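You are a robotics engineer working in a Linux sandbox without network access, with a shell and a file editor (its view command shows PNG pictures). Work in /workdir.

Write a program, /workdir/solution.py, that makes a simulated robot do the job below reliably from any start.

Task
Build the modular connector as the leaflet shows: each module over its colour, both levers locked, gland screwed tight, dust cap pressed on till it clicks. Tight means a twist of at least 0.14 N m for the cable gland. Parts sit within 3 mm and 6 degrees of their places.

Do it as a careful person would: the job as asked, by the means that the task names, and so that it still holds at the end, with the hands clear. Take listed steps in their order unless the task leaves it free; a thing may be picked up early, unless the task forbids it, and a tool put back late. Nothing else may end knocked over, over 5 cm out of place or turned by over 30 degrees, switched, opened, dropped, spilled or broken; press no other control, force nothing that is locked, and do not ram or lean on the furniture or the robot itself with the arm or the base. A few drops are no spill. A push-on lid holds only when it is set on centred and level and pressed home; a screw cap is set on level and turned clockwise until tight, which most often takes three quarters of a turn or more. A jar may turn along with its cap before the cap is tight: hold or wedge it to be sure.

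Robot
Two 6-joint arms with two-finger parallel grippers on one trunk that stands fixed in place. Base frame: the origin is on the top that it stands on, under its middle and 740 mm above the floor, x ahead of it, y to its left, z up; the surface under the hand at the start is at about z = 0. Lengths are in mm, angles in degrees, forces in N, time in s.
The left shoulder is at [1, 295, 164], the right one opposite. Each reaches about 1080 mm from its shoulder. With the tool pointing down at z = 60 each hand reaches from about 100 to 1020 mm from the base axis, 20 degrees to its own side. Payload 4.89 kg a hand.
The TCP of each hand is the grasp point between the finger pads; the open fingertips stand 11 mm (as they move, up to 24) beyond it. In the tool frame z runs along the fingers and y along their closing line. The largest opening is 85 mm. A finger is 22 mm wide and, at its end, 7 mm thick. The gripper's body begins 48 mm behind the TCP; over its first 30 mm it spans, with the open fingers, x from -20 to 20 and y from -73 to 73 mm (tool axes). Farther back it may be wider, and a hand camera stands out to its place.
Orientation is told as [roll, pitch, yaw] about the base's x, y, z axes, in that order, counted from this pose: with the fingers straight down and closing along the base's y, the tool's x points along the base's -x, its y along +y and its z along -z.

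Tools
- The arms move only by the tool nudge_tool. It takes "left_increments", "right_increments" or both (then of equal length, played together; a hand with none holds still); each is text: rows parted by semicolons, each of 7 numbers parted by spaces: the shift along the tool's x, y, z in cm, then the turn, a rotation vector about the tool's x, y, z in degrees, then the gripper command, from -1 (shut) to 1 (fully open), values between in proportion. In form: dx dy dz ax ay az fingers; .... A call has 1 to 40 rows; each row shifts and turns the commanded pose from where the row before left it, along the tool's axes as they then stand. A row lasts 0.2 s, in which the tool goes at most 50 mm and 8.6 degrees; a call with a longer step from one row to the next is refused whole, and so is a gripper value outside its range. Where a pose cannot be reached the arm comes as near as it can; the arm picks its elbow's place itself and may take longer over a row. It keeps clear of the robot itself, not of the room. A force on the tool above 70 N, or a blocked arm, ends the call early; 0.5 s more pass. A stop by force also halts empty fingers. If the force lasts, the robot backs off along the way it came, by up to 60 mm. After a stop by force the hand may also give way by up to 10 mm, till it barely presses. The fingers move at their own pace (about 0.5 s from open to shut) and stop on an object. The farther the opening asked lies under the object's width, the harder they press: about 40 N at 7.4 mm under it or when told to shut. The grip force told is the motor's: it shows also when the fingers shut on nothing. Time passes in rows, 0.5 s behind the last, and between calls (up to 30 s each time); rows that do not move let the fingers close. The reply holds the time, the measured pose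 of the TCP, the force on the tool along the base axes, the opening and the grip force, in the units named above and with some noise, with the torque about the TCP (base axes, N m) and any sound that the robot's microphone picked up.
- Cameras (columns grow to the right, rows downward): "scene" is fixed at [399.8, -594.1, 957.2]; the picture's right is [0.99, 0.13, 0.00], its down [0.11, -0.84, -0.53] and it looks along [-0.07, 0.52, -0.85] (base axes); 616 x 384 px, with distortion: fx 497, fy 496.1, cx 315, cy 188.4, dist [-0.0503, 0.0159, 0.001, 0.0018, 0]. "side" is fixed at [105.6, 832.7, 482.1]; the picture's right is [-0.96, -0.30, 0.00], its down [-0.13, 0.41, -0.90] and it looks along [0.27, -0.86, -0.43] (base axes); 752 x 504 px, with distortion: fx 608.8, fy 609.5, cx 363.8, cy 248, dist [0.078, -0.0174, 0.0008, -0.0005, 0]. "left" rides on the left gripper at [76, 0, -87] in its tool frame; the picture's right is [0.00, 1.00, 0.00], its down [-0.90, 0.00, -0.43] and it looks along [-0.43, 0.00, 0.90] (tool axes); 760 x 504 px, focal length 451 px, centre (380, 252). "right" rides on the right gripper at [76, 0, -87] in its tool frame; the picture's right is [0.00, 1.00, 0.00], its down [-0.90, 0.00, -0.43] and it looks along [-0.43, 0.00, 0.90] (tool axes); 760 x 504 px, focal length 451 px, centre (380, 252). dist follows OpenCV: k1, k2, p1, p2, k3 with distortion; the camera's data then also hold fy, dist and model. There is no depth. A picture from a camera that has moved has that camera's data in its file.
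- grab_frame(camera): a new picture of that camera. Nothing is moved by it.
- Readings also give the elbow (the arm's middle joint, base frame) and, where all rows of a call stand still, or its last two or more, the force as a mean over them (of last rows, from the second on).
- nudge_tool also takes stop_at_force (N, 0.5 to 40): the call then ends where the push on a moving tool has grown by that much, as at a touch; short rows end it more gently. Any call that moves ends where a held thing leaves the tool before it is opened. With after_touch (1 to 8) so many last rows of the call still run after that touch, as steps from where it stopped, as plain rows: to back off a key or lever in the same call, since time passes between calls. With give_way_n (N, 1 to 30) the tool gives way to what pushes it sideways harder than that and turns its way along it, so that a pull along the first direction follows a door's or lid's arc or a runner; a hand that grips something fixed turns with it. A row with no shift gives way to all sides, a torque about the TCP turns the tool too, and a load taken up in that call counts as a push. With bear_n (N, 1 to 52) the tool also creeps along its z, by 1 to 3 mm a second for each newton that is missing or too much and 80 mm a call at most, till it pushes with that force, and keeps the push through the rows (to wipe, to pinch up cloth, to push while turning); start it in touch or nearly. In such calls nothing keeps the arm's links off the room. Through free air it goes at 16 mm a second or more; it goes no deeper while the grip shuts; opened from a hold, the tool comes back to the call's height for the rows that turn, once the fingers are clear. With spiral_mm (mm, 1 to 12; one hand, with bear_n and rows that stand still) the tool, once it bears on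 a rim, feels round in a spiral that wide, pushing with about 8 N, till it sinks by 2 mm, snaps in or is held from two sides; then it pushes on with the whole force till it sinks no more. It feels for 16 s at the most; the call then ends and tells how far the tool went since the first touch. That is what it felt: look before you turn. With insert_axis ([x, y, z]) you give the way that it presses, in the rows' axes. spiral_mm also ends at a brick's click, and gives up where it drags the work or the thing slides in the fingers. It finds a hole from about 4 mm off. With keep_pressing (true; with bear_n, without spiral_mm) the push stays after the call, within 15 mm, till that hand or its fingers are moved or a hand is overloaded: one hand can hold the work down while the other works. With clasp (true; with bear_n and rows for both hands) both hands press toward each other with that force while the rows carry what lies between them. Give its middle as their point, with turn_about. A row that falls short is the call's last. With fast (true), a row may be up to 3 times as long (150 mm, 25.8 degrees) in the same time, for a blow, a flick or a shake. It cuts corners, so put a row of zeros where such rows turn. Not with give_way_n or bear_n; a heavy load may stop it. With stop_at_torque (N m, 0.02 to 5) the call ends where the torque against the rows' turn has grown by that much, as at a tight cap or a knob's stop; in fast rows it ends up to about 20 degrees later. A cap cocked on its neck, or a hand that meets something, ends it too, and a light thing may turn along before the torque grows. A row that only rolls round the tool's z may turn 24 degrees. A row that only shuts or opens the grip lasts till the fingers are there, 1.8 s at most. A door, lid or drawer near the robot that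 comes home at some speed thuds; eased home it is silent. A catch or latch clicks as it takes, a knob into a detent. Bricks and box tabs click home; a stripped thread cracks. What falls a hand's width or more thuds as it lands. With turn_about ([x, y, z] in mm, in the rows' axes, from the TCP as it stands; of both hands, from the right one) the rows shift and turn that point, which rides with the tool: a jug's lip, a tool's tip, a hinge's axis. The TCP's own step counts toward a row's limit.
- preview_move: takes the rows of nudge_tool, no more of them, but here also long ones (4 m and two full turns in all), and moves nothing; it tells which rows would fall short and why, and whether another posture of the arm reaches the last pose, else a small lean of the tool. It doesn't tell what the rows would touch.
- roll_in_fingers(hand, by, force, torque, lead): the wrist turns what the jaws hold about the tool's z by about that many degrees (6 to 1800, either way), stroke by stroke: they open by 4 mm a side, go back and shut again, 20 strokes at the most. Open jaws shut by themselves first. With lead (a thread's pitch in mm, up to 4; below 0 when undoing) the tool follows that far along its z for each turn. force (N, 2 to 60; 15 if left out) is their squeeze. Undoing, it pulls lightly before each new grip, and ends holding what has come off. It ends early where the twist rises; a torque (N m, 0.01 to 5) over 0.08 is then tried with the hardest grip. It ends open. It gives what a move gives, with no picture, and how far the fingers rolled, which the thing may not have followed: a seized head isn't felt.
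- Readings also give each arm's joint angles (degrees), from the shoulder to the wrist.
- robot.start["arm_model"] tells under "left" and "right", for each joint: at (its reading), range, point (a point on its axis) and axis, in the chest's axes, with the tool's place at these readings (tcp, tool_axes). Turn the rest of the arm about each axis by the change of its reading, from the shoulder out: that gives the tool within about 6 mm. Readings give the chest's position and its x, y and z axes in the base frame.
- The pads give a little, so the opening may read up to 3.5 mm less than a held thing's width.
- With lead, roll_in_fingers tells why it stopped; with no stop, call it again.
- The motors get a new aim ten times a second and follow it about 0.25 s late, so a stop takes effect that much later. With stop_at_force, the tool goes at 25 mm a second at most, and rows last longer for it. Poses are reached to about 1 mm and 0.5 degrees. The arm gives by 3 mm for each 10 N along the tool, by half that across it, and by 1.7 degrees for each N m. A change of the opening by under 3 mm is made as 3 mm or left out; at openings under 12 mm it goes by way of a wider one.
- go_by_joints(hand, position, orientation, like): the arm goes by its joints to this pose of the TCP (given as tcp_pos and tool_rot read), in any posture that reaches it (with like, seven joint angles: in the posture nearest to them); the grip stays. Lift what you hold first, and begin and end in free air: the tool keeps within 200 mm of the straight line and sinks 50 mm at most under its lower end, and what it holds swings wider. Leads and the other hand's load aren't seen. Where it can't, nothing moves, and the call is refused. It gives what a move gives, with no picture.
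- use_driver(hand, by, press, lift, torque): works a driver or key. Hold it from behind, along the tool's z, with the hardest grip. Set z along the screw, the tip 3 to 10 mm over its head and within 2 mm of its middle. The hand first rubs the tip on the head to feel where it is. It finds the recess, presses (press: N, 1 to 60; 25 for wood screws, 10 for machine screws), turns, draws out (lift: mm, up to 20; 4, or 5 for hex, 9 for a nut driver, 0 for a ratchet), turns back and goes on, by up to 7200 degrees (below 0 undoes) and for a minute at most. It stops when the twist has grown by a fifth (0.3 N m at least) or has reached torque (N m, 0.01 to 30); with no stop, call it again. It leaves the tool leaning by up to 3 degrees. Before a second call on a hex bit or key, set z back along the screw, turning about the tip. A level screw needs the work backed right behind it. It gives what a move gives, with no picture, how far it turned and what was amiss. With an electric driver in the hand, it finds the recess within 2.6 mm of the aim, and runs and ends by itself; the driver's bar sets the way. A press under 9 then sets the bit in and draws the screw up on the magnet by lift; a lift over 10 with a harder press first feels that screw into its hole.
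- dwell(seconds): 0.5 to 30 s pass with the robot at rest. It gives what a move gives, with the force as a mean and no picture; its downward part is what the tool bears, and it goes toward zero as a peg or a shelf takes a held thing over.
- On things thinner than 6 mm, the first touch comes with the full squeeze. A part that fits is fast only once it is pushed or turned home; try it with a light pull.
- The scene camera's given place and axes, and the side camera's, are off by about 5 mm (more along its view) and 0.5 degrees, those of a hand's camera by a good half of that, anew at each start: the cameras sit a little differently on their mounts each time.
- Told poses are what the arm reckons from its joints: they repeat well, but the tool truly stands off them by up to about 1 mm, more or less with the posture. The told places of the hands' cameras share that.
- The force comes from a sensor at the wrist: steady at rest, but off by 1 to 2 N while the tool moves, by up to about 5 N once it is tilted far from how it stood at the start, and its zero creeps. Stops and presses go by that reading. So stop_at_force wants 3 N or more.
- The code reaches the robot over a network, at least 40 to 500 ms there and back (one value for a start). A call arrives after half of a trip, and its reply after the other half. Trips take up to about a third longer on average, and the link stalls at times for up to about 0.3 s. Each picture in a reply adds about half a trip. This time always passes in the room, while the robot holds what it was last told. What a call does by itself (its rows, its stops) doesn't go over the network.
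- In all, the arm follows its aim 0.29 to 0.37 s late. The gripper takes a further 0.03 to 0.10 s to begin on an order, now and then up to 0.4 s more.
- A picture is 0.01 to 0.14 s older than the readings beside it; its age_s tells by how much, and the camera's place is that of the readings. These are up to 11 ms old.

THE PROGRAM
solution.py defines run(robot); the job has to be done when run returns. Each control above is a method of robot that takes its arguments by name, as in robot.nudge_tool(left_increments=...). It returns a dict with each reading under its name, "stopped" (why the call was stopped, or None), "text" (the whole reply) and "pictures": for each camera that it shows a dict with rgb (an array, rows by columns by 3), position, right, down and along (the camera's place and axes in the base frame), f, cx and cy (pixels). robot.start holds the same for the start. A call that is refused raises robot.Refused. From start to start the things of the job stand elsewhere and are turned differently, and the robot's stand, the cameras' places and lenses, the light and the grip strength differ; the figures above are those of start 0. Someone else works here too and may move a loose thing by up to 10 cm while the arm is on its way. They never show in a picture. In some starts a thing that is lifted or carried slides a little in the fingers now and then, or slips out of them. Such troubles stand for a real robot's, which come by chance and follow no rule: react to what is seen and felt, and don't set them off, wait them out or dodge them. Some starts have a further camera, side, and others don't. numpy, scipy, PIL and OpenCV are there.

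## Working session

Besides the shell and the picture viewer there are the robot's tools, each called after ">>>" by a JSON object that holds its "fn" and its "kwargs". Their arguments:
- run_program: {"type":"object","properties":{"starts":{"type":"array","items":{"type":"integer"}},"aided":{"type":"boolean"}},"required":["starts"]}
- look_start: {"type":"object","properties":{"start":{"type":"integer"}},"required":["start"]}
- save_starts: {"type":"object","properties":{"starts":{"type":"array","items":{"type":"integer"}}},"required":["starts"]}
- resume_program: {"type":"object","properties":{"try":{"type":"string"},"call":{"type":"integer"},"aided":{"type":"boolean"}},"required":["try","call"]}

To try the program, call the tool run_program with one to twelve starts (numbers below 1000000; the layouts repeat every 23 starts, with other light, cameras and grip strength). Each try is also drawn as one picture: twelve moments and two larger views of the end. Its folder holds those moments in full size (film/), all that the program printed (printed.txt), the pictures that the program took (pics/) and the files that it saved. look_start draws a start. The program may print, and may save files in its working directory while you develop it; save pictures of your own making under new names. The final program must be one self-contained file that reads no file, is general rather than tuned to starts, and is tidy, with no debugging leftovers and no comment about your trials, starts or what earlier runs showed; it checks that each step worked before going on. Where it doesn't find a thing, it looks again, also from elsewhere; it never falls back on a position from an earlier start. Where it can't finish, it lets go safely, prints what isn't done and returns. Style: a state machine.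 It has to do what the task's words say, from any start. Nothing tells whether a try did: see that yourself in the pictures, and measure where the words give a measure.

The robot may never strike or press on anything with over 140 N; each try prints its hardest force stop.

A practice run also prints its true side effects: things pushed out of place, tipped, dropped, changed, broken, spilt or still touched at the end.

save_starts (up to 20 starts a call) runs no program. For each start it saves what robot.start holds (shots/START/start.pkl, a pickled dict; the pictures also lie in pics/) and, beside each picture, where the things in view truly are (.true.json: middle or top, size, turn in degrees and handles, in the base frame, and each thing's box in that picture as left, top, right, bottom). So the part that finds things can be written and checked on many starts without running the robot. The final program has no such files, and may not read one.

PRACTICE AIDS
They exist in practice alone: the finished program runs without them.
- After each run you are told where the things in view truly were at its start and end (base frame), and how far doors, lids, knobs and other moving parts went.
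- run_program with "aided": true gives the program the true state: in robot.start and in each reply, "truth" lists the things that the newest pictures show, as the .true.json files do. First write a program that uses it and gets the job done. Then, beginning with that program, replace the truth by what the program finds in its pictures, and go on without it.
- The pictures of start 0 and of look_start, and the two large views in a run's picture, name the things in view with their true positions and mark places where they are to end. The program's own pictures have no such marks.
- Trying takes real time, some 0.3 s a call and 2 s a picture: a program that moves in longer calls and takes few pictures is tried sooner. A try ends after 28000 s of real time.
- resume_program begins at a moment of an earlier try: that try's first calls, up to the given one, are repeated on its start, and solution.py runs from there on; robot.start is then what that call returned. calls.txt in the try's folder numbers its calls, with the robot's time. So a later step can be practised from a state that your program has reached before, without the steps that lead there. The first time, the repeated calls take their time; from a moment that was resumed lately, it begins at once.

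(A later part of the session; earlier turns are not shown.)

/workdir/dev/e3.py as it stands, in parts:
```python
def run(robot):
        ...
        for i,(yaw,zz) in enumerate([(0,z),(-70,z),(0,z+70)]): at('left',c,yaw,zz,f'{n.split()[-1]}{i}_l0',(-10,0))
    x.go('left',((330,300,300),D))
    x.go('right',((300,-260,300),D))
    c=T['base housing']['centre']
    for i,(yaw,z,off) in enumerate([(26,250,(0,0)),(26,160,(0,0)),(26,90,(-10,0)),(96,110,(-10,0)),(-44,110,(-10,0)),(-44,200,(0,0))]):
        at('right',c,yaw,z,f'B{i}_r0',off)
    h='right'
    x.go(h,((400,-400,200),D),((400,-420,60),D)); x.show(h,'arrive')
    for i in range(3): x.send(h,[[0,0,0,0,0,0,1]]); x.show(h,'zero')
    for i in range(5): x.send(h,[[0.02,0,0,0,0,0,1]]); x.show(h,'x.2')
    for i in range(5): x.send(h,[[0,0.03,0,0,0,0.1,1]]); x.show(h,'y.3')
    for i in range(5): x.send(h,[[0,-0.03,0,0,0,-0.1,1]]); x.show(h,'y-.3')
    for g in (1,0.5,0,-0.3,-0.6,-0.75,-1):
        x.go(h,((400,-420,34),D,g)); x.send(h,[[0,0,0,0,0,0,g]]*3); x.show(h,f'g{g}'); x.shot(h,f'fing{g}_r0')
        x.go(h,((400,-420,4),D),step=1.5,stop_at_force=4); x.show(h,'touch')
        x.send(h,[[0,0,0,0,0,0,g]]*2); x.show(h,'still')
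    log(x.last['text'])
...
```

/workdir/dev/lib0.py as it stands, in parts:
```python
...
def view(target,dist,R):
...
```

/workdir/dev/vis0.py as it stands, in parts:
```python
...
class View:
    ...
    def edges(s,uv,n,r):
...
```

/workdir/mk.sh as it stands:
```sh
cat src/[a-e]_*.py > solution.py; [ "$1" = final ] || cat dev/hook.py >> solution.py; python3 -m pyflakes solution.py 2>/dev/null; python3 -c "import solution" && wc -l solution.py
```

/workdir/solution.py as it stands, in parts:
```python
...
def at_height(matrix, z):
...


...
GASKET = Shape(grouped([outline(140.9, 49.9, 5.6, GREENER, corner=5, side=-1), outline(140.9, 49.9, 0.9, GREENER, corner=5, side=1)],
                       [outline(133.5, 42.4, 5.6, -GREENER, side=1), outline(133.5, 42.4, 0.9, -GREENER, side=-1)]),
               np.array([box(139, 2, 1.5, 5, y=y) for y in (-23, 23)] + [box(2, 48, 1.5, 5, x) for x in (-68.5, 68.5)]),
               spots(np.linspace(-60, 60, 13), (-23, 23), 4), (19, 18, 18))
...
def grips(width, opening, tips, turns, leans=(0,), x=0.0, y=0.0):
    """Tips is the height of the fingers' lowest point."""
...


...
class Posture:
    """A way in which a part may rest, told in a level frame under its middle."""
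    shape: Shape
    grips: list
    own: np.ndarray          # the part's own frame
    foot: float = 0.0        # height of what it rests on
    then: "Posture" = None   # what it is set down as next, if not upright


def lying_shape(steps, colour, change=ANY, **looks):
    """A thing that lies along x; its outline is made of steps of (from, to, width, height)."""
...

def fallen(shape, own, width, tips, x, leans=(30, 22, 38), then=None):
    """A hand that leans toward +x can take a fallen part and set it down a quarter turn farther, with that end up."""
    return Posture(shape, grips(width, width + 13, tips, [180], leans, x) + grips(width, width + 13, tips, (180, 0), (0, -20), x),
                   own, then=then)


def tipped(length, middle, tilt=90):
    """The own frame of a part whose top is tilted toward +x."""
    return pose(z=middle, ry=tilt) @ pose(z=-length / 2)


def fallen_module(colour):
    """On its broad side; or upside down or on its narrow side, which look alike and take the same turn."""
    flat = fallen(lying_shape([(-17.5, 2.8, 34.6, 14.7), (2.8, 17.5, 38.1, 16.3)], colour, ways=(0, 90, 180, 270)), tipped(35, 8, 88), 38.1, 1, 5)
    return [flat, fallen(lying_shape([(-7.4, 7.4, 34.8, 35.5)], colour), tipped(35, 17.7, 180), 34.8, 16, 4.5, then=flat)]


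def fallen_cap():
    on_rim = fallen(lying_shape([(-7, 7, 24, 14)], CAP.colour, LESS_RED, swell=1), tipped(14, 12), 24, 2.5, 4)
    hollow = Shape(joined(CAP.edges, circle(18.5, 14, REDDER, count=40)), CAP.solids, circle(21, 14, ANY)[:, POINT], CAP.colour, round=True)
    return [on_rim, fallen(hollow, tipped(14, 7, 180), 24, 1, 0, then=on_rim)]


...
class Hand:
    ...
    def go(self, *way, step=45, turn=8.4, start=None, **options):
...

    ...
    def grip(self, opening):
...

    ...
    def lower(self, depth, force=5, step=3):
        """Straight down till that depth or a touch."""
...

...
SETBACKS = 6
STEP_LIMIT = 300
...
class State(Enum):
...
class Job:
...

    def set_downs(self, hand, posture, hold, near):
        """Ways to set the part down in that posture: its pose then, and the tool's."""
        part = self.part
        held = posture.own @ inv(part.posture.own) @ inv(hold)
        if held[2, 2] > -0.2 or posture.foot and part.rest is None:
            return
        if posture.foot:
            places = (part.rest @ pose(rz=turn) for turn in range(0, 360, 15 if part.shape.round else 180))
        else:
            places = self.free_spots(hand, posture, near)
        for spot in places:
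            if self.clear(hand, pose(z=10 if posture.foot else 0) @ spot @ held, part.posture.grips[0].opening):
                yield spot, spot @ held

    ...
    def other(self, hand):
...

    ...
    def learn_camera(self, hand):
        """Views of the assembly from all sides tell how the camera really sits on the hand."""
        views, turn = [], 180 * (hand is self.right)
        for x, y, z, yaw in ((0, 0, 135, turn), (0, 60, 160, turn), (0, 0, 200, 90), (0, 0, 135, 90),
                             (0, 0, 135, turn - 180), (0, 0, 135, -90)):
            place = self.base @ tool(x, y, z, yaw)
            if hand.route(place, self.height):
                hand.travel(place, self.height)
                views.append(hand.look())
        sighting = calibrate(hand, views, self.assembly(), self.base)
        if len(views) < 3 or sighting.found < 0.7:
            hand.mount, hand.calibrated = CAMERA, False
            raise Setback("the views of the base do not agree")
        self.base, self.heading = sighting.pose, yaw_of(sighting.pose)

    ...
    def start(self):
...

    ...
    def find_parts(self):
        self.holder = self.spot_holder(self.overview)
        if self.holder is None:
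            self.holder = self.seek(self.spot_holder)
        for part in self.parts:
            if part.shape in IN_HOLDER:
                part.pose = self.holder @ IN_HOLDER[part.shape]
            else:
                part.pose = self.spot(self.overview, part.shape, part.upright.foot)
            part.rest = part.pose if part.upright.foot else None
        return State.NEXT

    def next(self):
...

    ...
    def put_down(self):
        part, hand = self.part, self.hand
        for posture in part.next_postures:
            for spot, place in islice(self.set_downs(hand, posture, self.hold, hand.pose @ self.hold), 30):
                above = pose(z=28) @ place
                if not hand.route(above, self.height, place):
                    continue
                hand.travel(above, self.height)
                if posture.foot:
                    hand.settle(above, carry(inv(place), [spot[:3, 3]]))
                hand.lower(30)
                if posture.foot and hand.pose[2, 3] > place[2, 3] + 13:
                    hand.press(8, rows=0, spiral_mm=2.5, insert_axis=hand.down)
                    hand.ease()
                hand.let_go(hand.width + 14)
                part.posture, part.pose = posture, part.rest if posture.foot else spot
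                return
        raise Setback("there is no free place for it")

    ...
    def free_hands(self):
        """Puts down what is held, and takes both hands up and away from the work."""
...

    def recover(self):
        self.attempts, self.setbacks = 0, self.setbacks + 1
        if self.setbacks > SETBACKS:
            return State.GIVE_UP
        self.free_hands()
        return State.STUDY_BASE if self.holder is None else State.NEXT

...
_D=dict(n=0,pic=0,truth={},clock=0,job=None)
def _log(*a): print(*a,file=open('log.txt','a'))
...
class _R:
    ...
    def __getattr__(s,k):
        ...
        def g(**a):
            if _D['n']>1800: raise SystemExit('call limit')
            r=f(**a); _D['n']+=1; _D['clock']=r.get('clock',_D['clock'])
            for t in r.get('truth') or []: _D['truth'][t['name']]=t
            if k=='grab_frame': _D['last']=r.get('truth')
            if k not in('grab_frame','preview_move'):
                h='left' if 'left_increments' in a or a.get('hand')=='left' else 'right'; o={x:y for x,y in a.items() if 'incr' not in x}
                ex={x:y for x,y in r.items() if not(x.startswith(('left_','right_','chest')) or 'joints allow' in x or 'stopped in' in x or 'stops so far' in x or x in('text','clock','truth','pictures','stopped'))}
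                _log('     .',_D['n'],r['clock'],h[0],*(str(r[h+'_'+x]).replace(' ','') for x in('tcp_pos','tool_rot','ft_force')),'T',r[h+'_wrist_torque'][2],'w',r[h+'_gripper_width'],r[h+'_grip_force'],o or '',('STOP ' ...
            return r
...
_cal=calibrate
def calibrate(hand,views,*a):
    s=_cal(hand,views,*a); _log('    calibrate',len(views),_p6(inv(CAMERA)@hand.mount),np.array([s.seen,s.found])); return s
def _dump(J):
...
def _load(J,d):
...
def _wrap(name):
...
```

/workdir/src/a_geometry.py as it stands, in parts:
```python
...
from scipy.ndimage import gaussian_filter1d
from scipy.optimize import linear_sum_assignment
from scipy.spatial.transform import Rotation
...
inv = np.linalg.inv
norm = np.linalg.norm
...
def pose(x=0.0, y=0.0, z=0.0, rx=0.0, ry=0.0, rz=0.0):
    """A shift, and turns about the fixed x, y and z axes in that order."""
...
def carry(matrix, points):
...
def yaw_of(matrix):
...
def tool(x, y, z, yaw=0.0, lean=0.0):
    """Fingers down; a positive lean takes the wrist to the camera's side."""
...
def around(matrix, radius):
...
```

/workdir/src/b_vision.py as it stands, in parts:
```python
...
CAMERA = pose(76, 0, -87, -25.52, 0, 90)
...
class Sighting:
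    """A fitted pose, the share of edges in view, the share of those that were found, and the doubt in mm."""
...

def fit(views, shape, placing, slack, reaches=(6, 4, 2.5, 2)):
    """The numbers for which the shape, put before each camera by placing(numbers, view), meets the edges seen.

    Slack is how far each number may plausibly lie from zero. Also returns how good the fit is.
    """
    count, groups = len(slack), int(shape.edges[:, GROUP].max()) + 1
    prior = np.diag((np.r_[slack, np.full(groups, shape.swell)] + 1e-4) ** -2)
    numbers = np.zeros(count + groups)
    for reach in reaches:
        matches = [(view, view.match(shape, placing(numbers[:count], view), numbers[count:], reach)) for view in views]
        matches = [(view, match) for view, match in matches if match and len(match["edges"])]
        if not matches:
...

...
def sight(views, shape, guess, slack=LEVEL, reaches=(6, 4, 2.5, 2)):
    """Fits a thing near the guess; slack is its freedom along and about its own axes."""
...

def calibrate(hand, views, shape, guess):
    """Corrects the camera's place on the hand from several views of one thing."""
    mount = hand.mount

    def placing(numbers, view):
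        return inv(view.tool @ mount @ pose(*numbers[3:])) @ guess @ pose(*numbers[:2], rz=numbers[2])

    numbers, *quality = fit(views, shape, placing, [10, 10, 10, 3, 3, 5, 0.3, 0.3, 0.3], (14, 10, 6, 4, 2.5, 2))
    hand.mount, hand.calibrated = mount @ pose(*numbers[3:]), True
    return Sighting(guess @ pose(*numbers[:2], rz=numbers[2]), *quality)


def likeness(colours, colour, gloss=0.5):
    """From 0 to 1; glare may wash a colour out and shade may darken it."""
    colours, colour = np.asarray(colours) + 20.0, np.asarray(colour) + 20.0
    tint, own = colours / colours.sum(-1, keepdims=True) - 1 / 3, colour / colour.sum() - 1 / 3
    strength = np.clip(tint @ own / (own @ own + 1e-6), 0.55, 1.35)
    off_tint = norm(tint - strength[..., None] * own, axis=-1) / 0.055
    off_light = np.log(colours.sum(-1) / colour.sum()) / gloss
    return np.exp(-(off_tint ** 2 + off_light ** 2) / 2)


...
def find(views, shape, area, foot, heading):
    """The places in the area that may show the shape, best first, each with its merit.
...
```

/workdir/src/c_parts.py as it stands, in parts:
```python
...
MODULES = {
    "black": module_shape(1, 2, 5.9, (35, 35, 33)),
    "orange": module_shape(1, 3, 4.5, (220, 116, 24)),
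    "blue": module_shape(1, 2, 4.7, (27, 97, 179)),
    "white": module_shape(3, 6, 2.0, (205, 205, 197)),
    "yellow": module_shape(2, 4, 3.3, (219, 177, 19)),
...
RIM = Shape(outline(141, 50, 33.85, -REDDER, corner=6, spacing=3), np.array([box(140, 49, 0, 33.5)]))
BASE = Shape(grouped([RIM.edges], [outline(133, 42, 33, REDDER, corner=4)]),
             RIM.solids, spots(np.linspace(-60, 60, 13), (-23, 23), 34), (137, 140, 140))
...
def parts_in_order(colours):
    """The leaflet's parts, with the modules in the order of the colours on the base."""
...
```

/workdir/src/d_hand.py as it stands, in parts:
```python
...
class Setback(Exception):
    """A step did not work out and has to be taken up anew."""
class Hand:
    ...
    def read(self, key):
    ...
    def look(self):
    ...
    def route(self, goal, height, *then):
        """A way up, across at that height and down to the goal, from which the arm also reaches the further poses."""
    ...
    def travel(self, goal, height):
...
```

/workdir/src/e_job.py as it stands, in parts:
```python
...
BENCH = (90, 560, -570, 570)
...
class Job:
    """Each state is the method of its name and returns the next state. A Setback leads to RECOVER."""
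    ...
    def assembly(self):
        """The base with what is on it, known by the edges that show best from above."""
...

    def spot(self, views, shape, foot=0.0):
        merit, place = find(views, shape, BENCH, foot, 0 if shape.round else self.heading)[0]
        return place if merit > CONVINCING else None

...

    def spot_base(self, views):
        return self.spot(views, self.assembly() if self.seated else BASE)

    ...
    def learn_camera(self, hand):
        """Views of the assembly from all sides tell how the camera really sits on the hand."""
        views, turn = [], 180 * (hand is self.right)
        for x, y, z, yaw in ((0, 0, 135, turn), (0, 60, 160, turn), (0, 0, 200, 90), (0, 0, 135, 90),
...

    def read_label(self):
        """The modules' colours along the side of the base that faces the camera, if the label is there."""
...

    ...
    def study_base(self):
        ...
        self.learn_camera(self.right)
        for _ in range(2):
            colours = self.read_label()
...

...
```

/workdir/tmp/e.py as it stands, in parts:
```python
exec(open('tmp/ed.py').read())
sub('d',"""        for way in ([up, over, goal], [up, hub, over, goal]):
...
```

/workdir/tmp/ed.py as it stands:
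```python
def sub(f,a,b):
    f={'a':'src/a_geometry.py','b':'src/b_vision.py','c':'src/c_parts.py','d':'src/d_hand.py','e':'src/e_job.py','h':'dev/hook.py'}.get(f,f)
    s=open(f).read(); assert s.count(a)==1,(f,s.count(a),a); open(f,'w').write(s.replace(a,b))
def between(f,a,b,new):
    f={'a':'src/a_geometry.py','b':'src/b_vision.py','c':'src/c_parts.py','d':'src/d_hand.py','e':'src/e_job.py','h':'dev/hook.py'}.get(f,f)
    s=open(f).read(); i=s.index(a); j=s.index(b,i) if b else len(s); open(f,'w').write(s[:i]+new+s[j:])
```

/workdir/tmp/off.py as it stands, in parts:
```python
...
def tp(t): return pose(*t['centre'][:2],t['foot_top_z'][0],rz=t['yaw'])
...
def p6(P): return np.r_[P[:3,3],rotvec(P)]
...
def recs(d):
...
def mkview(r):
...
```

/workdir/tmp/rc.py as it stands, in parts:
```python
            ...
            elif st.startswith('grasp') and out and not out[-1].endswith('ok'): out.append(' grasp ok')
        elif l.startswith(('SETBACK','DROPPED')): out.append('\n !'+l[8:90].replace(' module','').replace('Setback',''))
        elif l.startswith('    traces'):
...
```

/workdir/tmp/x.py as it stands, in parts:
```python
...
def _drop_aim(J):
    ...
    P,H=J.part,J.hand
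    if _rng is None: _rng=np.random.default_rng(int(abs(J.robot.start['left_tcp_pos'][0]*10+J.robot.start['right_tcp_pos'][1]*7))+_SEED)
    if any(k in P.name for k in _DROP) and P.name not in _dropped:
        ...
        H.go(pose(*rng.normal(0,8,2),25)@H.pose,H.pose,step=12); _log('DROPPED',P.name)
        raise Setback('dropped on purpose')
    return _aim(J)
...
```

```bash
cd /workdir && cat > tmp/t7.py <<'E'
exec(open('/workdir/tmp/off.py').read())
for f in sorted(glob.glob('/workdir/src/[de]_*.py')): exec(open(f).read())
rng=np.random.default_rng(int(sys.argv[1])); bad=0; N=0; t0=time.time()
for d in sorted(glob.glob('/workdir/runs/043*')):
    R=recs(d); J=Job(type('R',(),dict(start={})))
    J.parts=parts_in_order(list(MODULES))
    for hand in('right','left'):
        rs=[r for r in R.values() if r['hand']==hand and np.allclose(r['mount'],CAMERA) and abs(r['tool'][2,2]+1)<.01][:6]
        if len(rs)<3: continue
        J.seated=J.parts[:rs[0]['seated']]; sh=J.assembly()
        V=[mkview(r) for r in rs]; h=V[0].hand
        for v in V: v.hand=h
        T=tp(V[0].truth['base housing']); out=[]
        for k in range(4):
            h.mount=CAMERA@pose(*rng.normal(0,2*(k>0),3),*rng.normal(0,.2*(k>0),3)); h.calibrated=False
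            g=T@pose(*rng.normal(0,6 if hand=='right' else 1,2),rz=rng.normal(0,.7))
            s=calibrate(h,V,sh,g); e=norm((s.pose-T)[:2,3]); N+=1; bad+=e>1.5 or s.found<.7; out.append(f'{e:.1f}/{s.found:.2f}')
        print(d[-2:],hand[0],*out,end=' | ' if hand=='right' else '\n')
print('bad',bad,N,(time.time()-t0)/N)
E
python3 tmp/t7.py 0 | tail -1
python3 - <<'E'
exec(open('tmp/ed.py').read())
between('b','def calibrate(','def likeness','''def calibrate(hand, views, shape, guess):
    """Corrects the camera's place on the hand from several views of one thing."""
    mount = hand.mount
    alone = {view: max((sight([view], shape, guess @ pose(x, y), (10, 10, 5, 0, 0, 3)) for x, y in product((-9, 0, 9), repeat=2)),
                       key=lambda sighting: sighting.found).pose for view in views}

    def placing(numbers, view):
        return inv(view.tool @ mount @ pose(*numbers[3:])) @ guess @ pose(*numbers[:2], rz=numbers[2])

    def disagreement(numbers):
        return np.r_[np.ravel([carry(placing(numbers, view) - inv(view.camera) @ alone[view], shape.face[[0, -1]]) for view in views]),
                     numbers / slack]

    slack = np.array([10, 10, 10, 3, 3, 5, 0.3, 0.3, 0.3])
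    rough = least_squares(disagreement, np.zeros(9), loss="cauchy", f_scale=2).x
    numbers, *quality = fit(views, shape, placing, slack, start=rough)
    hand.mount, hand.calibrated = mount @ pose(*numbers[3:]), True
    return Sighting(guess @ pose(*numbers[:2], rz=numbers[2]), *quality)


''')
sub('b','def fit(views, shape, placing, slack, reaches=(6, 4, 2.5, 2)):','def fit(views, shape, placing, slack, reaches=(6, 4, 2.5, 2), start=0.0):')
sub('b','    numbers = np.zeros(count + groups)\n','    numbers = np.r_[start + np.zeros(count), np.zeros(groups)]\n')
sub('a','import linear_sum_assignment','import least_squares, linear_sum_assignment')
E
python3 tmp/t7.py 0
```

```text
bad 34 92 0.11232208946476811
71 r 0.2/0.91 4.1/0.52 0.2/0.91 0.2/0.91 | 71 l 1.2/0.84 1.2/0.84 1.2/0.83 1.2/0.84
72 r 5.7/0.53 0.3/0.94 3.6/0.68 6.2/0.51 | 73 r 0.7/0.89 7.9/0.48 9.1/0.54 5.0/0.33 | 73 l 0.3/0.92 0.3/0.93 0.3/0.93 0.3/0.92
74 r 1.0/0.94 9.8/0.64 1.0/0.94 8.4/0.44 | 74 l 0.6/0.85 0.6/0.85 0.6/0.85 0.6/0.85
75 r 8.9/0.46 0.6/0.95 0.6/0.95 0.6/0.95 | 75 l 0.1/0.83 0.1/0.83 0.1/0.83 0.1/0.83
76 r 0.6/0.92 4.3/0.58 0.6/0.92 4.0/0.58 | 76 l 0.9/0.87 0.9/0.88 0.9/0.88 0.9/0.88
77 r 4.8/0.60 0.6/0.89 0.6/0.89 0.6/0.89 | 77 l 0.3/0.86 0.3/0.55 0.3/0.86 0.3/0.86
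78 r 0.3/0.94 8.6/0.53 8.8/0.53 0.3/0.93 | 78 l 0.2/0.82 0.2/0.82 0.2/0.82 0.2/0.82
79 r 0.5/0.90 0.5/0.90 0.5/0.90 3.3/0.56 | 79 l 1.1/0.85 1.1/0.85 1.1/0.85 1.1/0.85
80 r 0.4/0.96 0.4/0.96 0.4/0.96 11.9/0.42 | 80 l 0.2/0.85 0.2/0.85 0.2/0.84 0.2/0.84
81 r 8.5/0.51 7.8/0.48 4.0/0.51 0.1/0.94 | 81 l 0.4/0.85 0.4/0.85 0.4/0.85 0.6/0.79
82 r 0.2/0.94 7.5/0.29 4.8/0.51 14.9/0.37 | 82 l 0.6/0.85 0.6/0.85 0.6/0.85 0.6/0.85
bad 24 92 0.688265834165656
```

```bash
cd /workdir && cat > tmp/t8.py <<'E'
exec(open('/workdir/tmp/off.py').read())
rng=np.random.default_rng(1)
for d in ('043_start72','043_start81'):
    R=recs(d); V=[mkview(R[n]) for n in range(7,13)]; T=tp(V[0].truth['base housing']); g=T@pose(6,7)
    for v in V:
        v.hand.calibrated=False
        ss=[sight([v],RIM,g@pose(x,y),(10,10,5,0,0,3)) for x,y in product((-9,0,9),repeat=2)]
        ss.sort(key=lambda s:-s.found); m,p=find([v],BASE,around(g,110),0,yaw_of(g))[0]
        print([(round(s.found,2),p6(inv(T)@s.pose)[[0,1,2]].round().tolist()) for s in ss[:2]],round(m,2),p6(inv(T)@p)[[0,1,5]])
E
python3 tmp/t8.py
```

```text
[(np.float64(0.85), [7.0, -1.0, 4.0]), (np.float64(0.48), [-1.0, -1.0, 4.0])] 0.79 [-6.48 -1.01  0.35]
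[(np.float64(0.91), [7.0, 1.0, 6.0]), (np.float64(0.52), [6.0, 6.0, 5.0])] 0.81 [-6.95 -0.59  0.36]
[(np.float64(0.99), [-1.0, 8.0, 1.0]), (np.float64(0.94), [5.0, 3.0, -4.0])] 0.82 [-1.02  7.45  0.28]
[(np.float64(0.93), [-2.0, 6.0, 5.0]), (np.float64(0.83), [16.0, 9.0, -1.0])] 0.74 [-1.2   7.62  0.26]
[(np.float64(0.41), [-4.0, 0.0, 0.0]), (np.float64(0.32), [5.0, -2.0, 5.0])] 0.96 [6.73 1.39 0.34]
[(np.float64(0.46), [-2.0, -2.0, -2.0]), (np.float64(0.4), [6.0, -5.0, -8.0])] 0.97 [ 0.98 -6.93  0.42]
[(np.float64(0.82), [-7.0, 1.0, -13.0]), (np.float64(0.55), [15.0, 1.0, 5.0])] 0.83 [-0.51  0.83  0.15]
[(np.float64(0.56), [17.0, 6.0, 7.0]), (np.float64(0.28), [4.0, 5.0, 3.0])] 0.81 [-0.73  1.32  0.22]
[(np.float64(0.89), [-1.0, -2.0, 8.0]), (np.float64(0.87), [7.0, 2.0, -7.0])] 0.66 [-1.37 -2.36  0.18]
[(np.float64(0.55), [15.0, -3.0, 3.0]), (np.float64(0.54), [4.0, -2.0, 2.0])] 0.77 [ 1.2  -2.2   0.26]
[(np.float64(0.87), [5.0, -1.0, 6.0]), (np.float64(0.62), [14.0, -1.0, -2.0])] 0.92 [ 0.5  -0.77  0.06]
[(np.float64(0.94), [-2.0, 1.0, 0.0]), (np.float64(0.88), [8.0, 2.0, 2.0])] 0.73 [-1.87  1.16  0.31]
```

```bash
cd /workdir && python3 - <<'E'
exec(open('tmp/ed.py').read())
between('b','def calibrate(','def likeness','''def calibrate(hand, places, shape, guess):
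    """Corrects the camera's place on the hand. Places tells, for several views of one thing, where each by itself puts it."""
    mount, slack = hand.mount, np.array([10, 10, 10, 4, 4, 5, 0.3, 0.3, 0.3])

    def placing(numbers, view):
        return inv(view.tool @ mount @ pose(*numbers[3:])) @ guess @ pose(*numbers[:2], rz=numbers[2])

    def disagreement(numbers):
        ends = [carry(view.camera @ placing(numbers, view) - place, shape.face[[0, -1]])[:, :2] for view, place in places.items()]
        return np.r_[np.ravel(ends), numbers / slack * [1, 1, 1, 1, 1, 10, 1, 1, 1]]

    rough = least_squares(disagreement, np.zeros(9), loss="cauchy", f_scale=2).x
    numbers, *quality = fit(list(places), shape, placing, slack, (10, 6, 4, 2.5, 2), rough)
    hand.mount, hand.calibrated = mount @ pose(*numbers[3:]), True
    return Sighting(guess @ pose(*numbers[:2], rz=numbers[2]), *quality)


''')
s=open('tmp/t7.py').read()
s=s.replace("s=calibrate(h,V,sh,g)","J.heading=yaw_of(g); pl={v:J.spot_base([v]) for v in V}; pl={v:p for v,p in pl.items() if p is not None}; out.append(len(pl)); s=calibrate(h,pl,sh,g)").replace('range(4)','range(3)')
open('tmp/t7.py','w').write(s)
E
python3 tmp/t7.py 0
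```

```text
Still running in the background as job /tmp/bash_jobs.1000/d271b952904f (pid 2418).
```

```bash
cd /workdir && kill -- -$(cat /tmp/bash_jobs.1000/d271b952904f/pid); cat /tmp/bash_jobs.1000/d271b952904f/stdout; python3 - <<'E'
exec(open('tmp/ed.py').read())
sub('e','''    def spot(self, views, shape, foot=0.0):
        merit, place = find(views, shape, BENCH, foot,''','''    def spot(self, views, shape, foot=0.0, area=BENCH):
        merit, place = find(views, shape, area, foot,''')
sub('e','''    def spot_base(self, views):
        return self.spot(views, self.assembly() if self.seated else BASE)''','''    def spot_base(self, views, area=BENCH):
        return self.spot(views, self.assembly() if self.seated else BASE, area=area)''')
between('e','        views, turn = [], 180','    def read_label','''        places, turn = {}, 180 * (hand is self.right)
        for x, y, z, yaw in ((0, 0, 135, turn), (0, 60, 160, turn), (0, 0, 200, 90), (0, 0, 135, 90),
                             (0, 0, 135, turn - 180), (0, 0, 135, -90)):
            vantage = self.base @ tool(x, y, z, yaw)
            if hand.route(vantage, self.height):
                hand.travel(vantage, self.height)
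                view = hand.look()
                place = self.spot_base([view], around(self.base, 100))
                if place is not None:
                    places[view] = place
        sighting = calibrate(hand, places, self.assembly(), self.base) if len(places) > 2 else None
        if sighting is None or sighting.found < 0.7:
            hand.mount, hand.calibrated, self.base = CAMERA, False, None
            raise Setback("the views of the base do not agree")
        self.base, self.heading = sighting.pose, yaw_of(sighting.pose)

''')
s=open('tmp/t7.py').read()
s=s.replace("J.spot_base([v])","J.spot_base([v],around(g,100))").replace('range(3)','range(2)').replace("'/workdir/runs/043*'))","'/workdir/runs/043*'))[int(sys.argv[1])::2]")
open('tmp/t7.py','w').write(s)
E
export OMP_NUM_THREADS=1 OPENBLAS_NUM_THREADS=1; (timeout 500 python3 tmp/t7.py 0 > tmp/o0 &  timeout 500 python3 tmp/t7.py 1 > tmp/o1; wait); cat tmp/o0 tmp/o1
```

```text
71 r 6 0.2/0.91 6 0.2/0.92 | 71 l 5 1.2/0.85 5 1.2/0.90
73 r 6 0.6/0.89 6 0.6/0.90 | 73 l 6 0.3/0.92 6 0.3/0.92
75 r 6 0.6/0.95 6 0.6/0.95 | 75 l 6 0.1/0.83 6 0.1/0.83
77 r 6 0.6/0.89 6 0.6/0.89 | 77 l 6 0.3/0.86 6 0.3/0.86
79 r 6 0.5/0.90 6 0.5/0.90 | 79 l 6 1.1/0.85 5 1.1/0.90
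81 r 6 0.1/0.94 6 0.1/0.93 | 81 l 6 0.4/0.85 5 0.3/0.89
bad 0 24 2.0161961118380227
72 r 6 0.3/0.94 6 0.3/0.94 | 74 r 6 1.0/0.94 6 1.0/0.94 | 74 l 4 0.7/0.91 4 0.7/0.91
76 r 5 0.4/0.96 6 0.6/0.91 | 76 l 6 0.9/0.87 5 0.8/0.91
78 r 6 0.3/0.94 6 0.3/0.94 | 78 l 5 0.2/0.89 6 0.2/0.82
80 r 6 0.4/0.96 6 0.4/0.96 | 80 l 5 0.2/0.92 5 0.2/0.91
82 r 6 0.2/0.94 6 0.2/0.94 | 82 l 6 0.6/0.85 6 0.6/0.85
bad 0 22 2.0155192505229604
```

```bash
cd /workdir && python3 - <<'E'
exec(open('tmp/ed.py').read())
sub('e',"hand.mount, hand.calibrated, self.base = CAMERA, False, None","hand.mount, hand.calibrated = CAMERA, False")
sub('e',"        return State.STUDY_BASE if self.holder is None else State.NEXT","""        if self.holder is None:
            return State.STUDY_BASE
        return State.NEXT if self.setbacks % 2 else State.FIND_BASE""")
sub('e','''    def recover(self):
''','''    def recover(self):
        """After every second setback in a row, the base's place is doubted too."""
''')
sub('c','''    then: "Posture" = None   # what it is set down as next, if not upright
''','''    then: "Posture" = None   # what it is set down as next, if not upright
    turns: tuple = (0,)      # the turns of that frame that serve as well
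''')
between('c','def fallen(','def tipped','''def fallen(shape, own, width, tips, x, leans=(30, 22, 38), **more):
    """A hand that leans toward +x can take a fallen part and set it down a quarter turn farther, with that end up.

    The other grips, across it or by its ends, serve to take it to where there is room for that.
    """
    length = np.ptp(shape.edges[:, 0])
    return Posture(shape, grips(width, width + 13, tips, [180], leans, x) + grips(width, width + 13, tips, (180, 0), (0, -20, -45), x)
                   + grips(length, length + 13, tips, (90, -90), (0, -20, -45)), own, **more)


''')
sub('c',"34.8, 16, 4.5, then=flat)]","34.8, 16, 4.5, then=flat, turns=(0, 180))]")
sub('c',"24, 1, 0, then=on_rim)]","24, 1, 0, then=on_rim, turns=tuple(range(0, 360, 60)))]")
sub('c',"    return [flat, fallen(lying_shape([(-7.4, 7.4, 34.8, 35.5)], colour), tipped(35, 17.7, 180), 34.8, 16, 4.5, then=flat, turns=(0, 180))]",
"    on_edge = lying_shape([(-7.4, 7.4, 34.8, 35.5)], colour)\n    return [flat, fallen(on_edge, tipped(35, 17.7, 180), 34.8, 16, 4.5, then=flat, turns=(0, 180))]")
sub('e',"def set_downs(self, hand, posture, hold, near):","def set_downs(self, hand, posture, hold, opening, near):")
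sub('e',"spot @ held, part.posture.grips[0].opening):","spot @ held, opening):")
sub('e','''        part = self.part
        for posture, hand in product(part.next_postures, (self.hand, self.other(self.hand))):
            useful = (grip for grip in part.posture.grips if any(self.set_downs(hand, posture, inv(grip.tool), part.pose)))
''','''        part, resting = self.part, self.part.pose
        for posture, hand, turn in product(part.next_postures, (self.hand, self.other(self.hand)), part.posture.turns):
            part.pose = resting @ pose(rz=turn)
            useful = (grip for grip in part.posture.grips if any(self.set_downs(hand, posture, inv(grip.tool), grip.opening, resting)))
''')
sub('e',"self.set_downs(hand, posture, self.hold, hand.pose @ self.hold), 30)","self.set_downs(hand, posture, self.hold, self.grip.opening, hand.pose @ self.hold), 30)")
sub('h',"def calibrate(hand,views,*a):","def calibrate(hand,views,*a):\n    pass")
sub('h',"if _D['n']>1800:","if _D['n']>_D.get('limit',1800):")
E
cat > dev/x6.py <<'E'

# development: drop-and-recover cycles, no assembly. _CYCLE = list of name fragments
_D['limit']=4000; STEP_LIMIT=2000; SETBACKS=3
_C=dict(i=0,dropped=False,rng=None,t=0)
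def _cur(J): return next(p for p in J.parts if _CYCLE[_C['i']] in p.name)
def _next(J):
    if _C['i']>=len(_CYCLE): return State.FINISH
    J.part=_cur(J); return State.LOCATE
def _adv(J,ok):
    _log('RESULT',_cur(J).name,ok,'calls',_D['n']-_C['t']); n=_CYCLE[_C['i']]; _C['i']+=1; _C['dropped']=False; J.setbacks=J.attempts=0
    while ok!='OK' and _C['i']<len(_CYCLE) and _CYCLE[_C['i']]==n: _C['i']+=1
def _aim6(J):
    P,H=J.part,J.hand
    if _C['rng'] is None: _C['rng']=np.random.default_rng(int(abs(J.robot.start['left_tcp_pos'][0]*10+J.robot.start['right_tcp_pos'][1]*7))+_SEED)
    rng=_C['rng']
    if _C['dropped']:
        _adv(J,'OK')
        if _C['i']>=len(_CYCLE) or _cur(J) is not P: J.put_down(); return State.NEXT
    _C['dropped']=True; _C['t']=_D['n']; H.holding=False
    t=rng.uniform(5,40)*(.3 if P.long else 1); a=rng.uniform(0,6.28)
    d=(J.base-H.pose)[:2,3]*rng.uniform(0,.45)+rng.normal(0,8,2)
    H.go(pose(*d)@H.pose); H.go(at_height(H.pose,rng.uniform(85,140))@pose(rx=t*np.cos(a)*.7,ry=t*np.sin(a)*.7),stop_at_force=5); H.opening=H.width+(20 if P.shape is GASKET else 8)
    H.go(pose(*rng.normal(0,8,2),25)@H.pose,H.pose,step=12); _log('DROPPED',P.name); J.setbacks=0
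    raise Setback('dropped on purpose')
def _gu(J):
    _adv(J,'FAILED '+J.trouble); J.free_hands(); return State.NEXT
Job.next=_next; Job.aim=_aim6; Job.give_up=_gu
for _n in ('next','aim','give_up'): _wrap(_n)
def run(robot):
    _D['job']=J=Job(_R(robot)); st=State.START
    if _RESUME:
        import base64; _D['n'],name,d=_pk.loads(base64.b64decode(_RESUME)); _load(J,d); st=State[name.upper()]; _C['dropped']=True
    while st is not State.DONE:
        try: st=getattr(J,st.name.lower())()
        except (Setback,robot.Refused) as e: J.trouble=str(e); st=State.RECOVER
    _log('END',_D['clock'],_D['n'],_D['pic'])
E
sed -i "s/elif l.startswith(('SETBACK','DROPPED'))/elif l.startswith('RESULT'): out.append(' => '+l[7:])\n        elif 'on purpose' in l: pass\n        elif l.startswith(('SETBACK','DROPPED'))/" tmp/rc.py
sh mk.sh; (cat dev/x6.py; echo "_CYCLE=('pin','pin','bush','bush','cable','cable','cap','cap','cap'); _SEED=0") >> solution.py; python3 -c "import solution"
```

```text
1565 solution.py
```

>>> {"fn": "run_program", "kwargs": {"starts": [83,84,85,86], "aided": true}}

```text
start 83: the program ran to its end; ended at 1550 s after 1522 calls; force stops 0; side effects: none; picture: runs/044_start83/film.png
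truly, at the start (base frame, mm): base housing middle [247.0, -42.0, 17.0], turned -108.0 degrees; module frame middle [219.0, 299.0, 13.0], turned -84.0 degrees; guide pin middle [375.0, -60.0, 29.0], turned -90.0 degrees; guide bush middle [375.0, -100.0, 25.0], turned -90.0 degrees; power module middle [391.0, -217.0, 18.0], turned -109.0 degrees; pin module middle [278.0, -181.0, 18.0], turned -70.0 degrees; air module middle [470.0, -216.0, 18.0], turned -54.0 degrees; signal module middle [226.0, -297.0, 18.0], turned -117.0 degrees; control module middle [245.0, -244.0, 18.0], turned -54.0 degrees; earth module middle [301.0, -292.0, 18.0], turned -124.0 degrees; profile gasket middle [238.0, 133.0, 11.0], turned 21.0 degrees; connector hood middle [430.0, 269.0, 29.0], turned -91.0 degrees; cable gland middle [378.0, 388.0, 23.0], turned -115.0 degrees; dust cap middle [327.0, 10.0, 7.0], turned -105.0 degrees; parts carton middle [695.0, -420.0, 75.0], turned -92.0 degrees; leaflet middle [664.0, 18.0, 133.0], turned -99.0 degrees
truly, at the end (base frame, mm): base housing middle [233.0, -130.0, 17.0], turned -108.0 degrees; module frame middle [219.0, 299.0, 13.0], turned -84.0 degrees; guide pin middle [375.0, -59.0, 29.0], turned 75.0 degrees; guide bush middle [375.0, -100.0, 25.0], turned 157.0 degrees; power module middle [391.0, -217.0, 18.0], turned -109.0 degrees; pin module middle [381.0, -300.0, 18.0], turned -10.0 degrees; air module middle [470.0, -216.0, 18.0], turned -54.0 degrees; signal module middle [226.0, -297.0, 18.0], turned -117.0 degrees; control module middle [245.0, -244.0, 18.0], turned -54.0 degrees; earth module middle [301.0, -292.0, 18.0], turned -124.0 degrees; profile gasket middle [238.0, 182.0, 3.0], turned 21.0 degrees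; connector hood middle [431.0, 269.0, 29.0], turned -91.0 degrees; cable gland middle [271.0, 187.0, 15.0], turned -60.0 degrees; dust cap middle [303.0, 19.0, 12.0], turned -17.0 degrees; gasket rest middle [238.0, 132.0, 4.0], turned 22.0 degrees; left locking lever middle [259.0, -48.0, 16.0], turned to -0.0 degrees (shut 0.0, open 52.0)
truly, parts that move: right locking lever turns from 0 (shut) to 52 (open) degrees: -0 at the start, -0 to -0 on the way, -0 at the end; left locking lever turns from 0 (shut) to 52 (open) degrees: -0 at the start, -0 to -0 on the way, -0 at the end
The connector is built.

start 84: the program ran to its end; ended at 1672 s after 1593 calls; force stops 0; side effects: none; picture: runs/044_start84/film.png
truly, at the start (base frame, mm): base housing middle [281.0, -22.0, 17.0], turned -90.0 degrees; module frame middle [316.0, 265.0, 13.0], turned -111.0 degrees; guide pin middle [375.0, -60.0, 29.0], turned -90.0 degrees; guide bush middle [375.0, -100.0, 25.0], turned -90.0 degrees; power module middle [467.0, -118.0, 18.0], turned -116.0 degrees; pin module middle [328.0, -163.0, 18.0], turned -79.0 degrees; air module middle [478.0, -193.0, 18.0], turned -74.0 degrees; signal module middle [345.0, -316.0, 18.0], turned -53.0 degrees; control module middle [349.0, -223.0, 18.0], turned -101.0 degrees; earth module middle [244.0, -165.0, 18.0], turned -113.0 degrees; profile gasket middle [224.0, 136.0, 11.0], turned 15.0 degrees; connector hood middle [450.0, 262.0, 29.0], turned -98.0 degrees; cable gland middle [323.0, 419.0, 23.0], turned -81.0 degrees; dust cap middle [372.0, 77.0, 7.0], turned -81.0 degrees; parts carton middle [695.0, -420.0, 75.0], turned -92.0 degrees; leaflet middle [652.0, 33.0, 133.0], turned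 -101.0 degrees
truly, at the end (base frame, mm): base housing middle [281.0, -22.0, 17.0], turned -90.0 degrees; module frame middle [316.0, 265.0, 13.0], turned -111.0 degrees; guide pin middle [357.0, -11.0, 6.0], turned 148.0 degrees; guide bush middle [375.0, -100.0, 25.0], turned -45.0 degrees; power module middle [467.0, -118.0, 18.0], turned -116.0 degrees; pin module middle [328.0, -163.0, 18.0], turned -79.0 degrees; air module middle [478.0, -193.0, 18.0], turned -74.0 degrees; signal module middle [345.0, -316.0, 18.0], turned -53.0 degrees; control module middle [349.0, -223.0, 18.0], turned -101.0 degrees; earth module middle [244.0, -165.0, 18.0], turned -113.0 degrees; profile gasket middle [224.0, 136.0, 11.0], turned 15.0 degrees; connector hood middle [450.0, 262.0, 29.0], turned -98.0 degrees; cable gland middle [441.0, 20.0, 23.0], turned -64.0 degrees; dust cap middle [153.0, 39.0, 12.0], turned -179.0 degrees; gasket rest middle [224.0, 136.0, 4.0], turned 15.0 degrees; left locking lever middle [281.0, 63.0, 16.0], turned to -0.0 degrees (shut 0.0, open 52.0)
truly, parts that move: right locking lever turns from 0 (shut) to 52 (open) degrees: -0 at the start, -0 to -0 on the way, -0 at the end; left locking lever turns from 0 (shut) to 52 (open) degrees: -0 at the start, -0 to -0 on the way, -0 at the end
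The connector is built.

start 85: the program ran to its end; ended at 1765 s after 1474 calls; force stops 0; side effects: none; picture: runs/044_start85/film.png
truly, at the start (base frame, mm): base housing middle [259.0, -25.0, 17.0], turned -79.0 degrees; module frame middle [173.0, 153.0, 13.0], turned -99.0 degrees; guide pin middle [375.0, -60.0, 29.0], turned -90.0 degrees; guide bush middle [375.0, -100.0, 25.0], turned -90.0 degrees; power module middle [386.0, -170.0, 18.0], turned -79.0 degrees; pin module middle [242.0, -194.0, 18.0], turned -75.0 degrees; air module middle [322.0, -222.0, 18.0], turned -102.0 degrees; signal module middle [219.0, -317.0, 18.0], turned -113.0 degrees; control module middle [441.0, -255.0, 18.0], turned -102.0 degrees; earth module middle [181.0, -237.0, 18.0], turned -76.0 degrees; profile gasket middle [306.0, 163.0, 11.0], turned -1.0 degrees; connector hood middle [451.0, 252.0, 29.0], turned -80.0 degrees; cable gland middle [176.0, 362.0, 23.0], turned -77.0 degrees; dust cap middle [337.0, 53.0, 7.0], turned -58.0 degrees; leaflet middle [619.0, 70.0, 133.0], turned -88.0 degrees; parts carton middle [695.0, -420.0, 75.0], turned -92.0 degrees
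truly, at the end (base frame, mm): base housing middle [259.0, -25.0, 17.0], turned -79.0 degrees; module frame middle [172.0, 154.0, 13.0], turned -99.0 degrees; guide pin middle [339.0, -114.0, 6.0], turned 150.0 degrees; guide bush middle [285.0, -80.0, 35.0], turned -92.0 degrees; power module middle [386.0, -170.0, 18.0], turned -79.0 degrees; pin module middle [242.0, -194.0, 18.0], turned -75.0 degrees; air module middle [322.0, -222.0, 18.0], turned -102.0 degrees; signal module middle [219.0, -317.0, 18.0], turned -113.0 degrees; control module middle [441.0, -255.0, 18.0], turned -102.0 degrees; earth module middle [181.0, -238.0, 18.0], turned -76.0 degrees; profile gasket middle [306.0, 163.0, 11.0], turned -1.0 degrees; connector hood middle [451.0, 252.0, 29.0], turned -80.0 degrees; cable gland middle [401.0, 80.0, 23.0], turned -67.0 degrees; dust cap middle [161.0, -101.0, 7.0], turned 72.0 degrees; gasket rest middle [306.0, 163.0, 4.0], turned -1.0 degrees; left locking lever middle [243.0, 58.0, 16.0], turned to -0.0 degrees (shut 0.0, open 52.0)
truly, parts that move: right locking lever turns from 0 (shut) to 52 (open) degrees: -0 at the start, -0 to -0 on the way, -0 at the end; left locking lever turns from 0 (shut) to 52 (open) degrees: -0 at the start, -0 to -0 on the way, -0 at the end
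The connector is built.

start 86: the program ran to its end; ended at 1909 s after 1901 calls; force stops 1, the hardest at 78 N; side effects: none; picture: runs/044_start86/film.png
truly, at the start (base frame, mm): base housing middle [248.0, -60.0, 17.0], turned -120.0 degrees; module frame middle [177.0, 290.0, 13.0], turned -76.0 degrees; guide pin middle [375.0, -60.0, 29.0], turned -90.0 degrees; guide bush middle [375.0, -100.0, 25.0], turned -90.0 degrees; power module middle [361.0, -184.0, 18.0], turned -94.0 degrees; pin module middle [255.0, -193.0, 18.0], turned -101.0 degrees; air module middle [424.0, -306.0, 18.0], turned -60.0 degrees; signal module middle [365.0, -304.0, 18.0], turned -104.0 degrees; control module middle [438.0, -231.0, 18.0], turned -123.0 degrees; earth module middle [368.0, -260.0, 18.0], turned -90.0 degrees; profile gasket middle [208.0, 146.0, 11.0], turned 32.0 degrees; connector hood middle [425.0, 263.0, 29.0], turned -74.0 degrees; cable gland middle [380.0, 406.0, 23.0], turned -75.0 degrees; dust cap middle [370.0, 25.0, 7.0], turned -78.0 degrees; leaflet middle [636.0, 47.0, 133.0], turned -74.0 degrees; parts carton middle [695.0, -420.0, 75.0], turned -92.0 degrees
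truly, at the end (base frame, mm): base housing middle [248.0, -60.0, 17.0], turned -120.0 degrees; module frame middle [177.0, 290.0, 13.0], turned -76.0 degrees; guide pin middle [326.0, -13.0, 5.0], turned 99.0 degrees; guide bush middle [375.0, -100.0, 25.0], turned 5.0 degrees; power module middle [361.0, -184.0, 18.0], turned -94.0 degrees; pin module middle [255.0, -193.0, 18.0], turned -101.0 degrees; air module middle [424.0, -306.0, 18.0], turned -60.0 degrees; signal module middle [365.0, -304.0, 18.0], turned -104.0 degrees; control module middle [438.0, -231.0, 18.0], turned -123.0 degrees; earth module middle [368.0, -260.0, 18.0], turned -90.0 degrees; profile gasket middle [208.0, 146.0, 11.0], turned 32.0 degrees; connector hood middle [421.0, 260.0, 29.0], turned -74.0 degrees; cable gland middle [513.0, 266.0, 15.0], turned 40.0 degrees; dust cap middle [460.0, 99.0, 12.0], turned -30.0 degrees; gasket rest middle [208.0, 146.0, 4.0], turned 32.0 degrees; left locking lever middle [291.0, 14.0, 16.0], turned to -0.0 degrees (shut 0.0, open 52.0)
truly, parts that move: right locking lever turns from 0 (shut) to 52 (open) degrees: -0 at the start, -0 to -0 on the way, -0 at the end; left locking lever turns from 0 (shut) to 52 (open) degrees: -0 at the start, -0 to -0 on the way, -0 at the end
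The connector is built.
```

```bash
cd /workdir; grep RESULT runs/044*/log.txt | cut -d/ -f2- | sed 's/.log.txt:RESULT//'; python3 tmp/rc.py 044_start83 4200
```

```text
044_start83 guide pin OK calls 146
044_start83 guide pin OK calls 83
044_start83 guide bush OK calls 113
044_start83 guide bush OK calls 136
044_start83 cable gland OK calls 125
044_start83 cable gland FAILED it is nowhere to be seen calls 346
044_start83 dust cap FAILED it is nowhere to be seen calls 445
044_start84 guide pin FAILED it is nowhere to be seen calls 289
044_start84 guide bush OK calls 174
044_start84 guide bush OK calls 73
044_start84 cable gland OK calls 129
044_start84 cable gland OK calls 299
044_start84 dust cap FAILED it is nowhere to be seen calls 505
044_start85 guide pin FAILED it is nowhere to be seen calls 337
044_start85 guide bush FAILED it is nowhere to be seen calls 289
044_start85 cable gland OK calls 70
044_start85 cable gland OK calls 150
044_start85 dust cap OK calls 121
044_start85 dust cap OK calls 75
044_start85 dust cap OK calls 125
044_start86 guide pin OK calls 81
044_start86 guide pin FAILED it is nowhere to be seen calls 325
044_start86 guide bush OK calls 83
044_start86 guide bush OK calls 75
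044_start86 cable gland FAILED no hand can get at it calls 295
044_start86 dust cap OK calls 279
044_start86 dust cap FAILED it is nowhere to be seen calls 497
== 044_start83

 !guide pin
 search:guide pin@72 TRUE[345,-14,6] -29 tilt 90 0.3p0[373,-59,-90]|0.21p0[367,-52,-90] 0.22p1[551,-78,82]|0.19p1[552,-69,82] 0.13p1[560,-55,-101]|0.13p1[560,-55,83] 0.91p1[344,-13,61]|0.71p1[344,-13,-118] 0.92p1[344,-14,61]|0.5p1[345,-14,-121]
 fetch:guide pin@156
 search:guide pin@169 TRUE[405,47,6] 61 tilt 90 0.85p1[405,47,-28]|0.54p1[404,47,149]
 fetch:guide pin@181 grasp ok => guide pin OK calls 146
 !guide pin
 search:guide pin@218 TRUE[310,-124,6] -2 tilt 90 0.3p0[373,-60,-90]|0.27p0[367,-52,-90] 0.85p1[309,-122,-92]|0.66p1[309,-122,87] 0.81p1[310,-123,-93]|0.59p1[310,-123,90]
 fetch:guide pin@266 grasp ok => guide pin OK calls 83 grasp ok
 !guide bush
 search:guide bush@322 TRUE[301,-161,5] 100 tilt 90 0.31p0[372,-100,-90]|0.12p0[368,-106,-90] 0.72p1[300,-160,-169]|0.55p1[300,-160,-169] 0.56p1[300,-161,-170]|0.38p1[300,-159,12]
 fetch:guide bush@370
 fetch:orange@370
 search:guide bush@386 0.75p1[300,-161,-170]|0.52p1[301,-163,6]
 fetch:guide bush@398 grasp ok => guide bush OK calls 113
 !guide bush
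 search:guide bush@435 TRUE[311,47,6] -159 tilt 90 0.37p0[371,-100,-90] 0.69p1[311,48,-69]|0.63p1[311,48,-69] 0.68p1[311,47,-69]|0.32p1[317,32,111]
 fetch:guide bush@483
 fetch:dust cap@483
 search:guide bush@501 0.61p1[311,47,-69]|0.39p1[317,31,111]
 fetch:guide bush@513
 search:guide bush@527 TRUE[360,100,6] 111 tilt 90 0.78p1[359,100,-159]|0.38p1[359,100,13]
 fetch:guide bush@539 grasp ok => guide bush OK calls 136 grasp ok
 !cable gland
 search:cable gland@591 TRUE[405,411,15] 161 tilt 93 0.74p1[405,412,-18]|0.55p1[405,412,161] 0.62p1[405,411,-21]|0.48p1[405,411,-18]
 fetch:cable gland@645 grasp ok => cable gland OK calls 125
 !cable gland
 search:cable gland@716 TRUE[271,187,15] -60 tilt 93 0.32p1[270,186,-150]|0.19p1[273,180,20] 0.23p1[270,187,34]|0.22p0[262,182,-150] 0.37p1[270,186,-147]|0.27p1[270,186,36] 0.26p0[257,175,-147]|0.22p1[270,187,-147] 0.44p0[555,-156,-108]|0.2p1[270,184,-148] 0.3p0[579,-165,-108]|0.22p0[578,-153,-108] 0.23p1[270,187,34]|0.22p1[270,186,-147]
 !search:cable gland ('it is nowhere to be seen')
 find_base:cable gland@838
 search:cable gland@863 0.29p1[270,186,-147]|0.2p1[273,181,20] 0.24p1[270,187,35]|0.23p1[270,187,-147] 0.39p1[270,186,-147]|0.29p1[270,186,35] 0.24p1[270,186,-147]|0.23p1[270,187,34] 0.18p1[271,182,-147]|0.13p1[274,178,19]
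 !search:cable gland ('it is nowhere to be seen')
 search:cable gland@961 0.28p1[270,186,-147]|0.26p1[270,187,38] 0.26p1[270,187,-147]|0.24p1[270,186,34] 0.36p1[270,184,-149]|0.26p1[270,186,36] 0.27p0[258,175,-149]|0.24p1[270,186,-147] 0.19p1[271,182,-145]|0.18p1[272,179,26]
 !search:cable gland ('it is nowhere to be seen')
 give_up:cable gland@1056 => cable gland FAILED it is nowhere to be seen calls 346 grasp ok
 !dust cap
 search:dust cap@1078 TRUE[303,-51,7] 149 tilt 180 0.9p2[302,-51,-108]|0.9p2[302,-51,-108] 0.97p2[302,-51,-108]|0.9p2[302,-51,-108]
 fetch:dust cap@1114
 search:dust cap@1129 TRUE[303,19,12] -17 tilt 90 0.47p1[303,19,-107]|0.29p1[303,19,-107] 0.59p1[303,19,-106]|0.56p1[303,19,-106] 0.47p1[303,20,-107]|0.22p1[296,18,164] 0.59p1[303,19,-107]|0.46p1[302,18,-107] 0.47p1[303,19,-107]|0.22p1[296,18,166] 0.55p1[303,20,-109]|0.48p1[303,20,-109] 0.46p1[303,19,-107]|0.24p1[302,18,-98]
 !search:dust cap ('it is nowhere to be seen')
 find_base:dust cap@1251
 search:dust cap@1276 0.47p1[303,19,-107]|0.22p1[296,18,165] 0.63p1[303,19,-106]|0.59p1[303,19,-106] 0.44p1[303,19,-107]|0.21p1[296,18,164] 0.57p1[303,19,-107]|0.55p1[303,19,-107] 0.46p1[303,20,-107]|0.22p1[296,18,164] 0.69p1[303,19,-108]|0.57p1[303,19,-108] 0.45p1[303,19,-108]|0.21p1[297,17,165]
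 !search:dust cap ('it is nowhere to be seen')
 search:dust cap@1398 0.48p1[303,20,-107]|0.33p1[303,20,-107] 0.63p1[303,19,-106]|0.59p1[303,19,-106] 0.44p1[303,19,-107]|0.22p1[296,18,164] 0.56p1[303,18,-107]|0.51p1[303,18,-107] 0.45p1[303,20,-107]|0.18p1[309,21,162] 0.61p1[303,19,-109]|0.41p1[303,20,-108] 0.48p1[303,19,-107]|0.22p1[297,18,164]
 !search:dust cap ('it is nowhere to be seen')
 give_up:dust cap@1517 => dust cap FAILED it is nowhere to be seen calls 445
 finish:dust cap@1520
```

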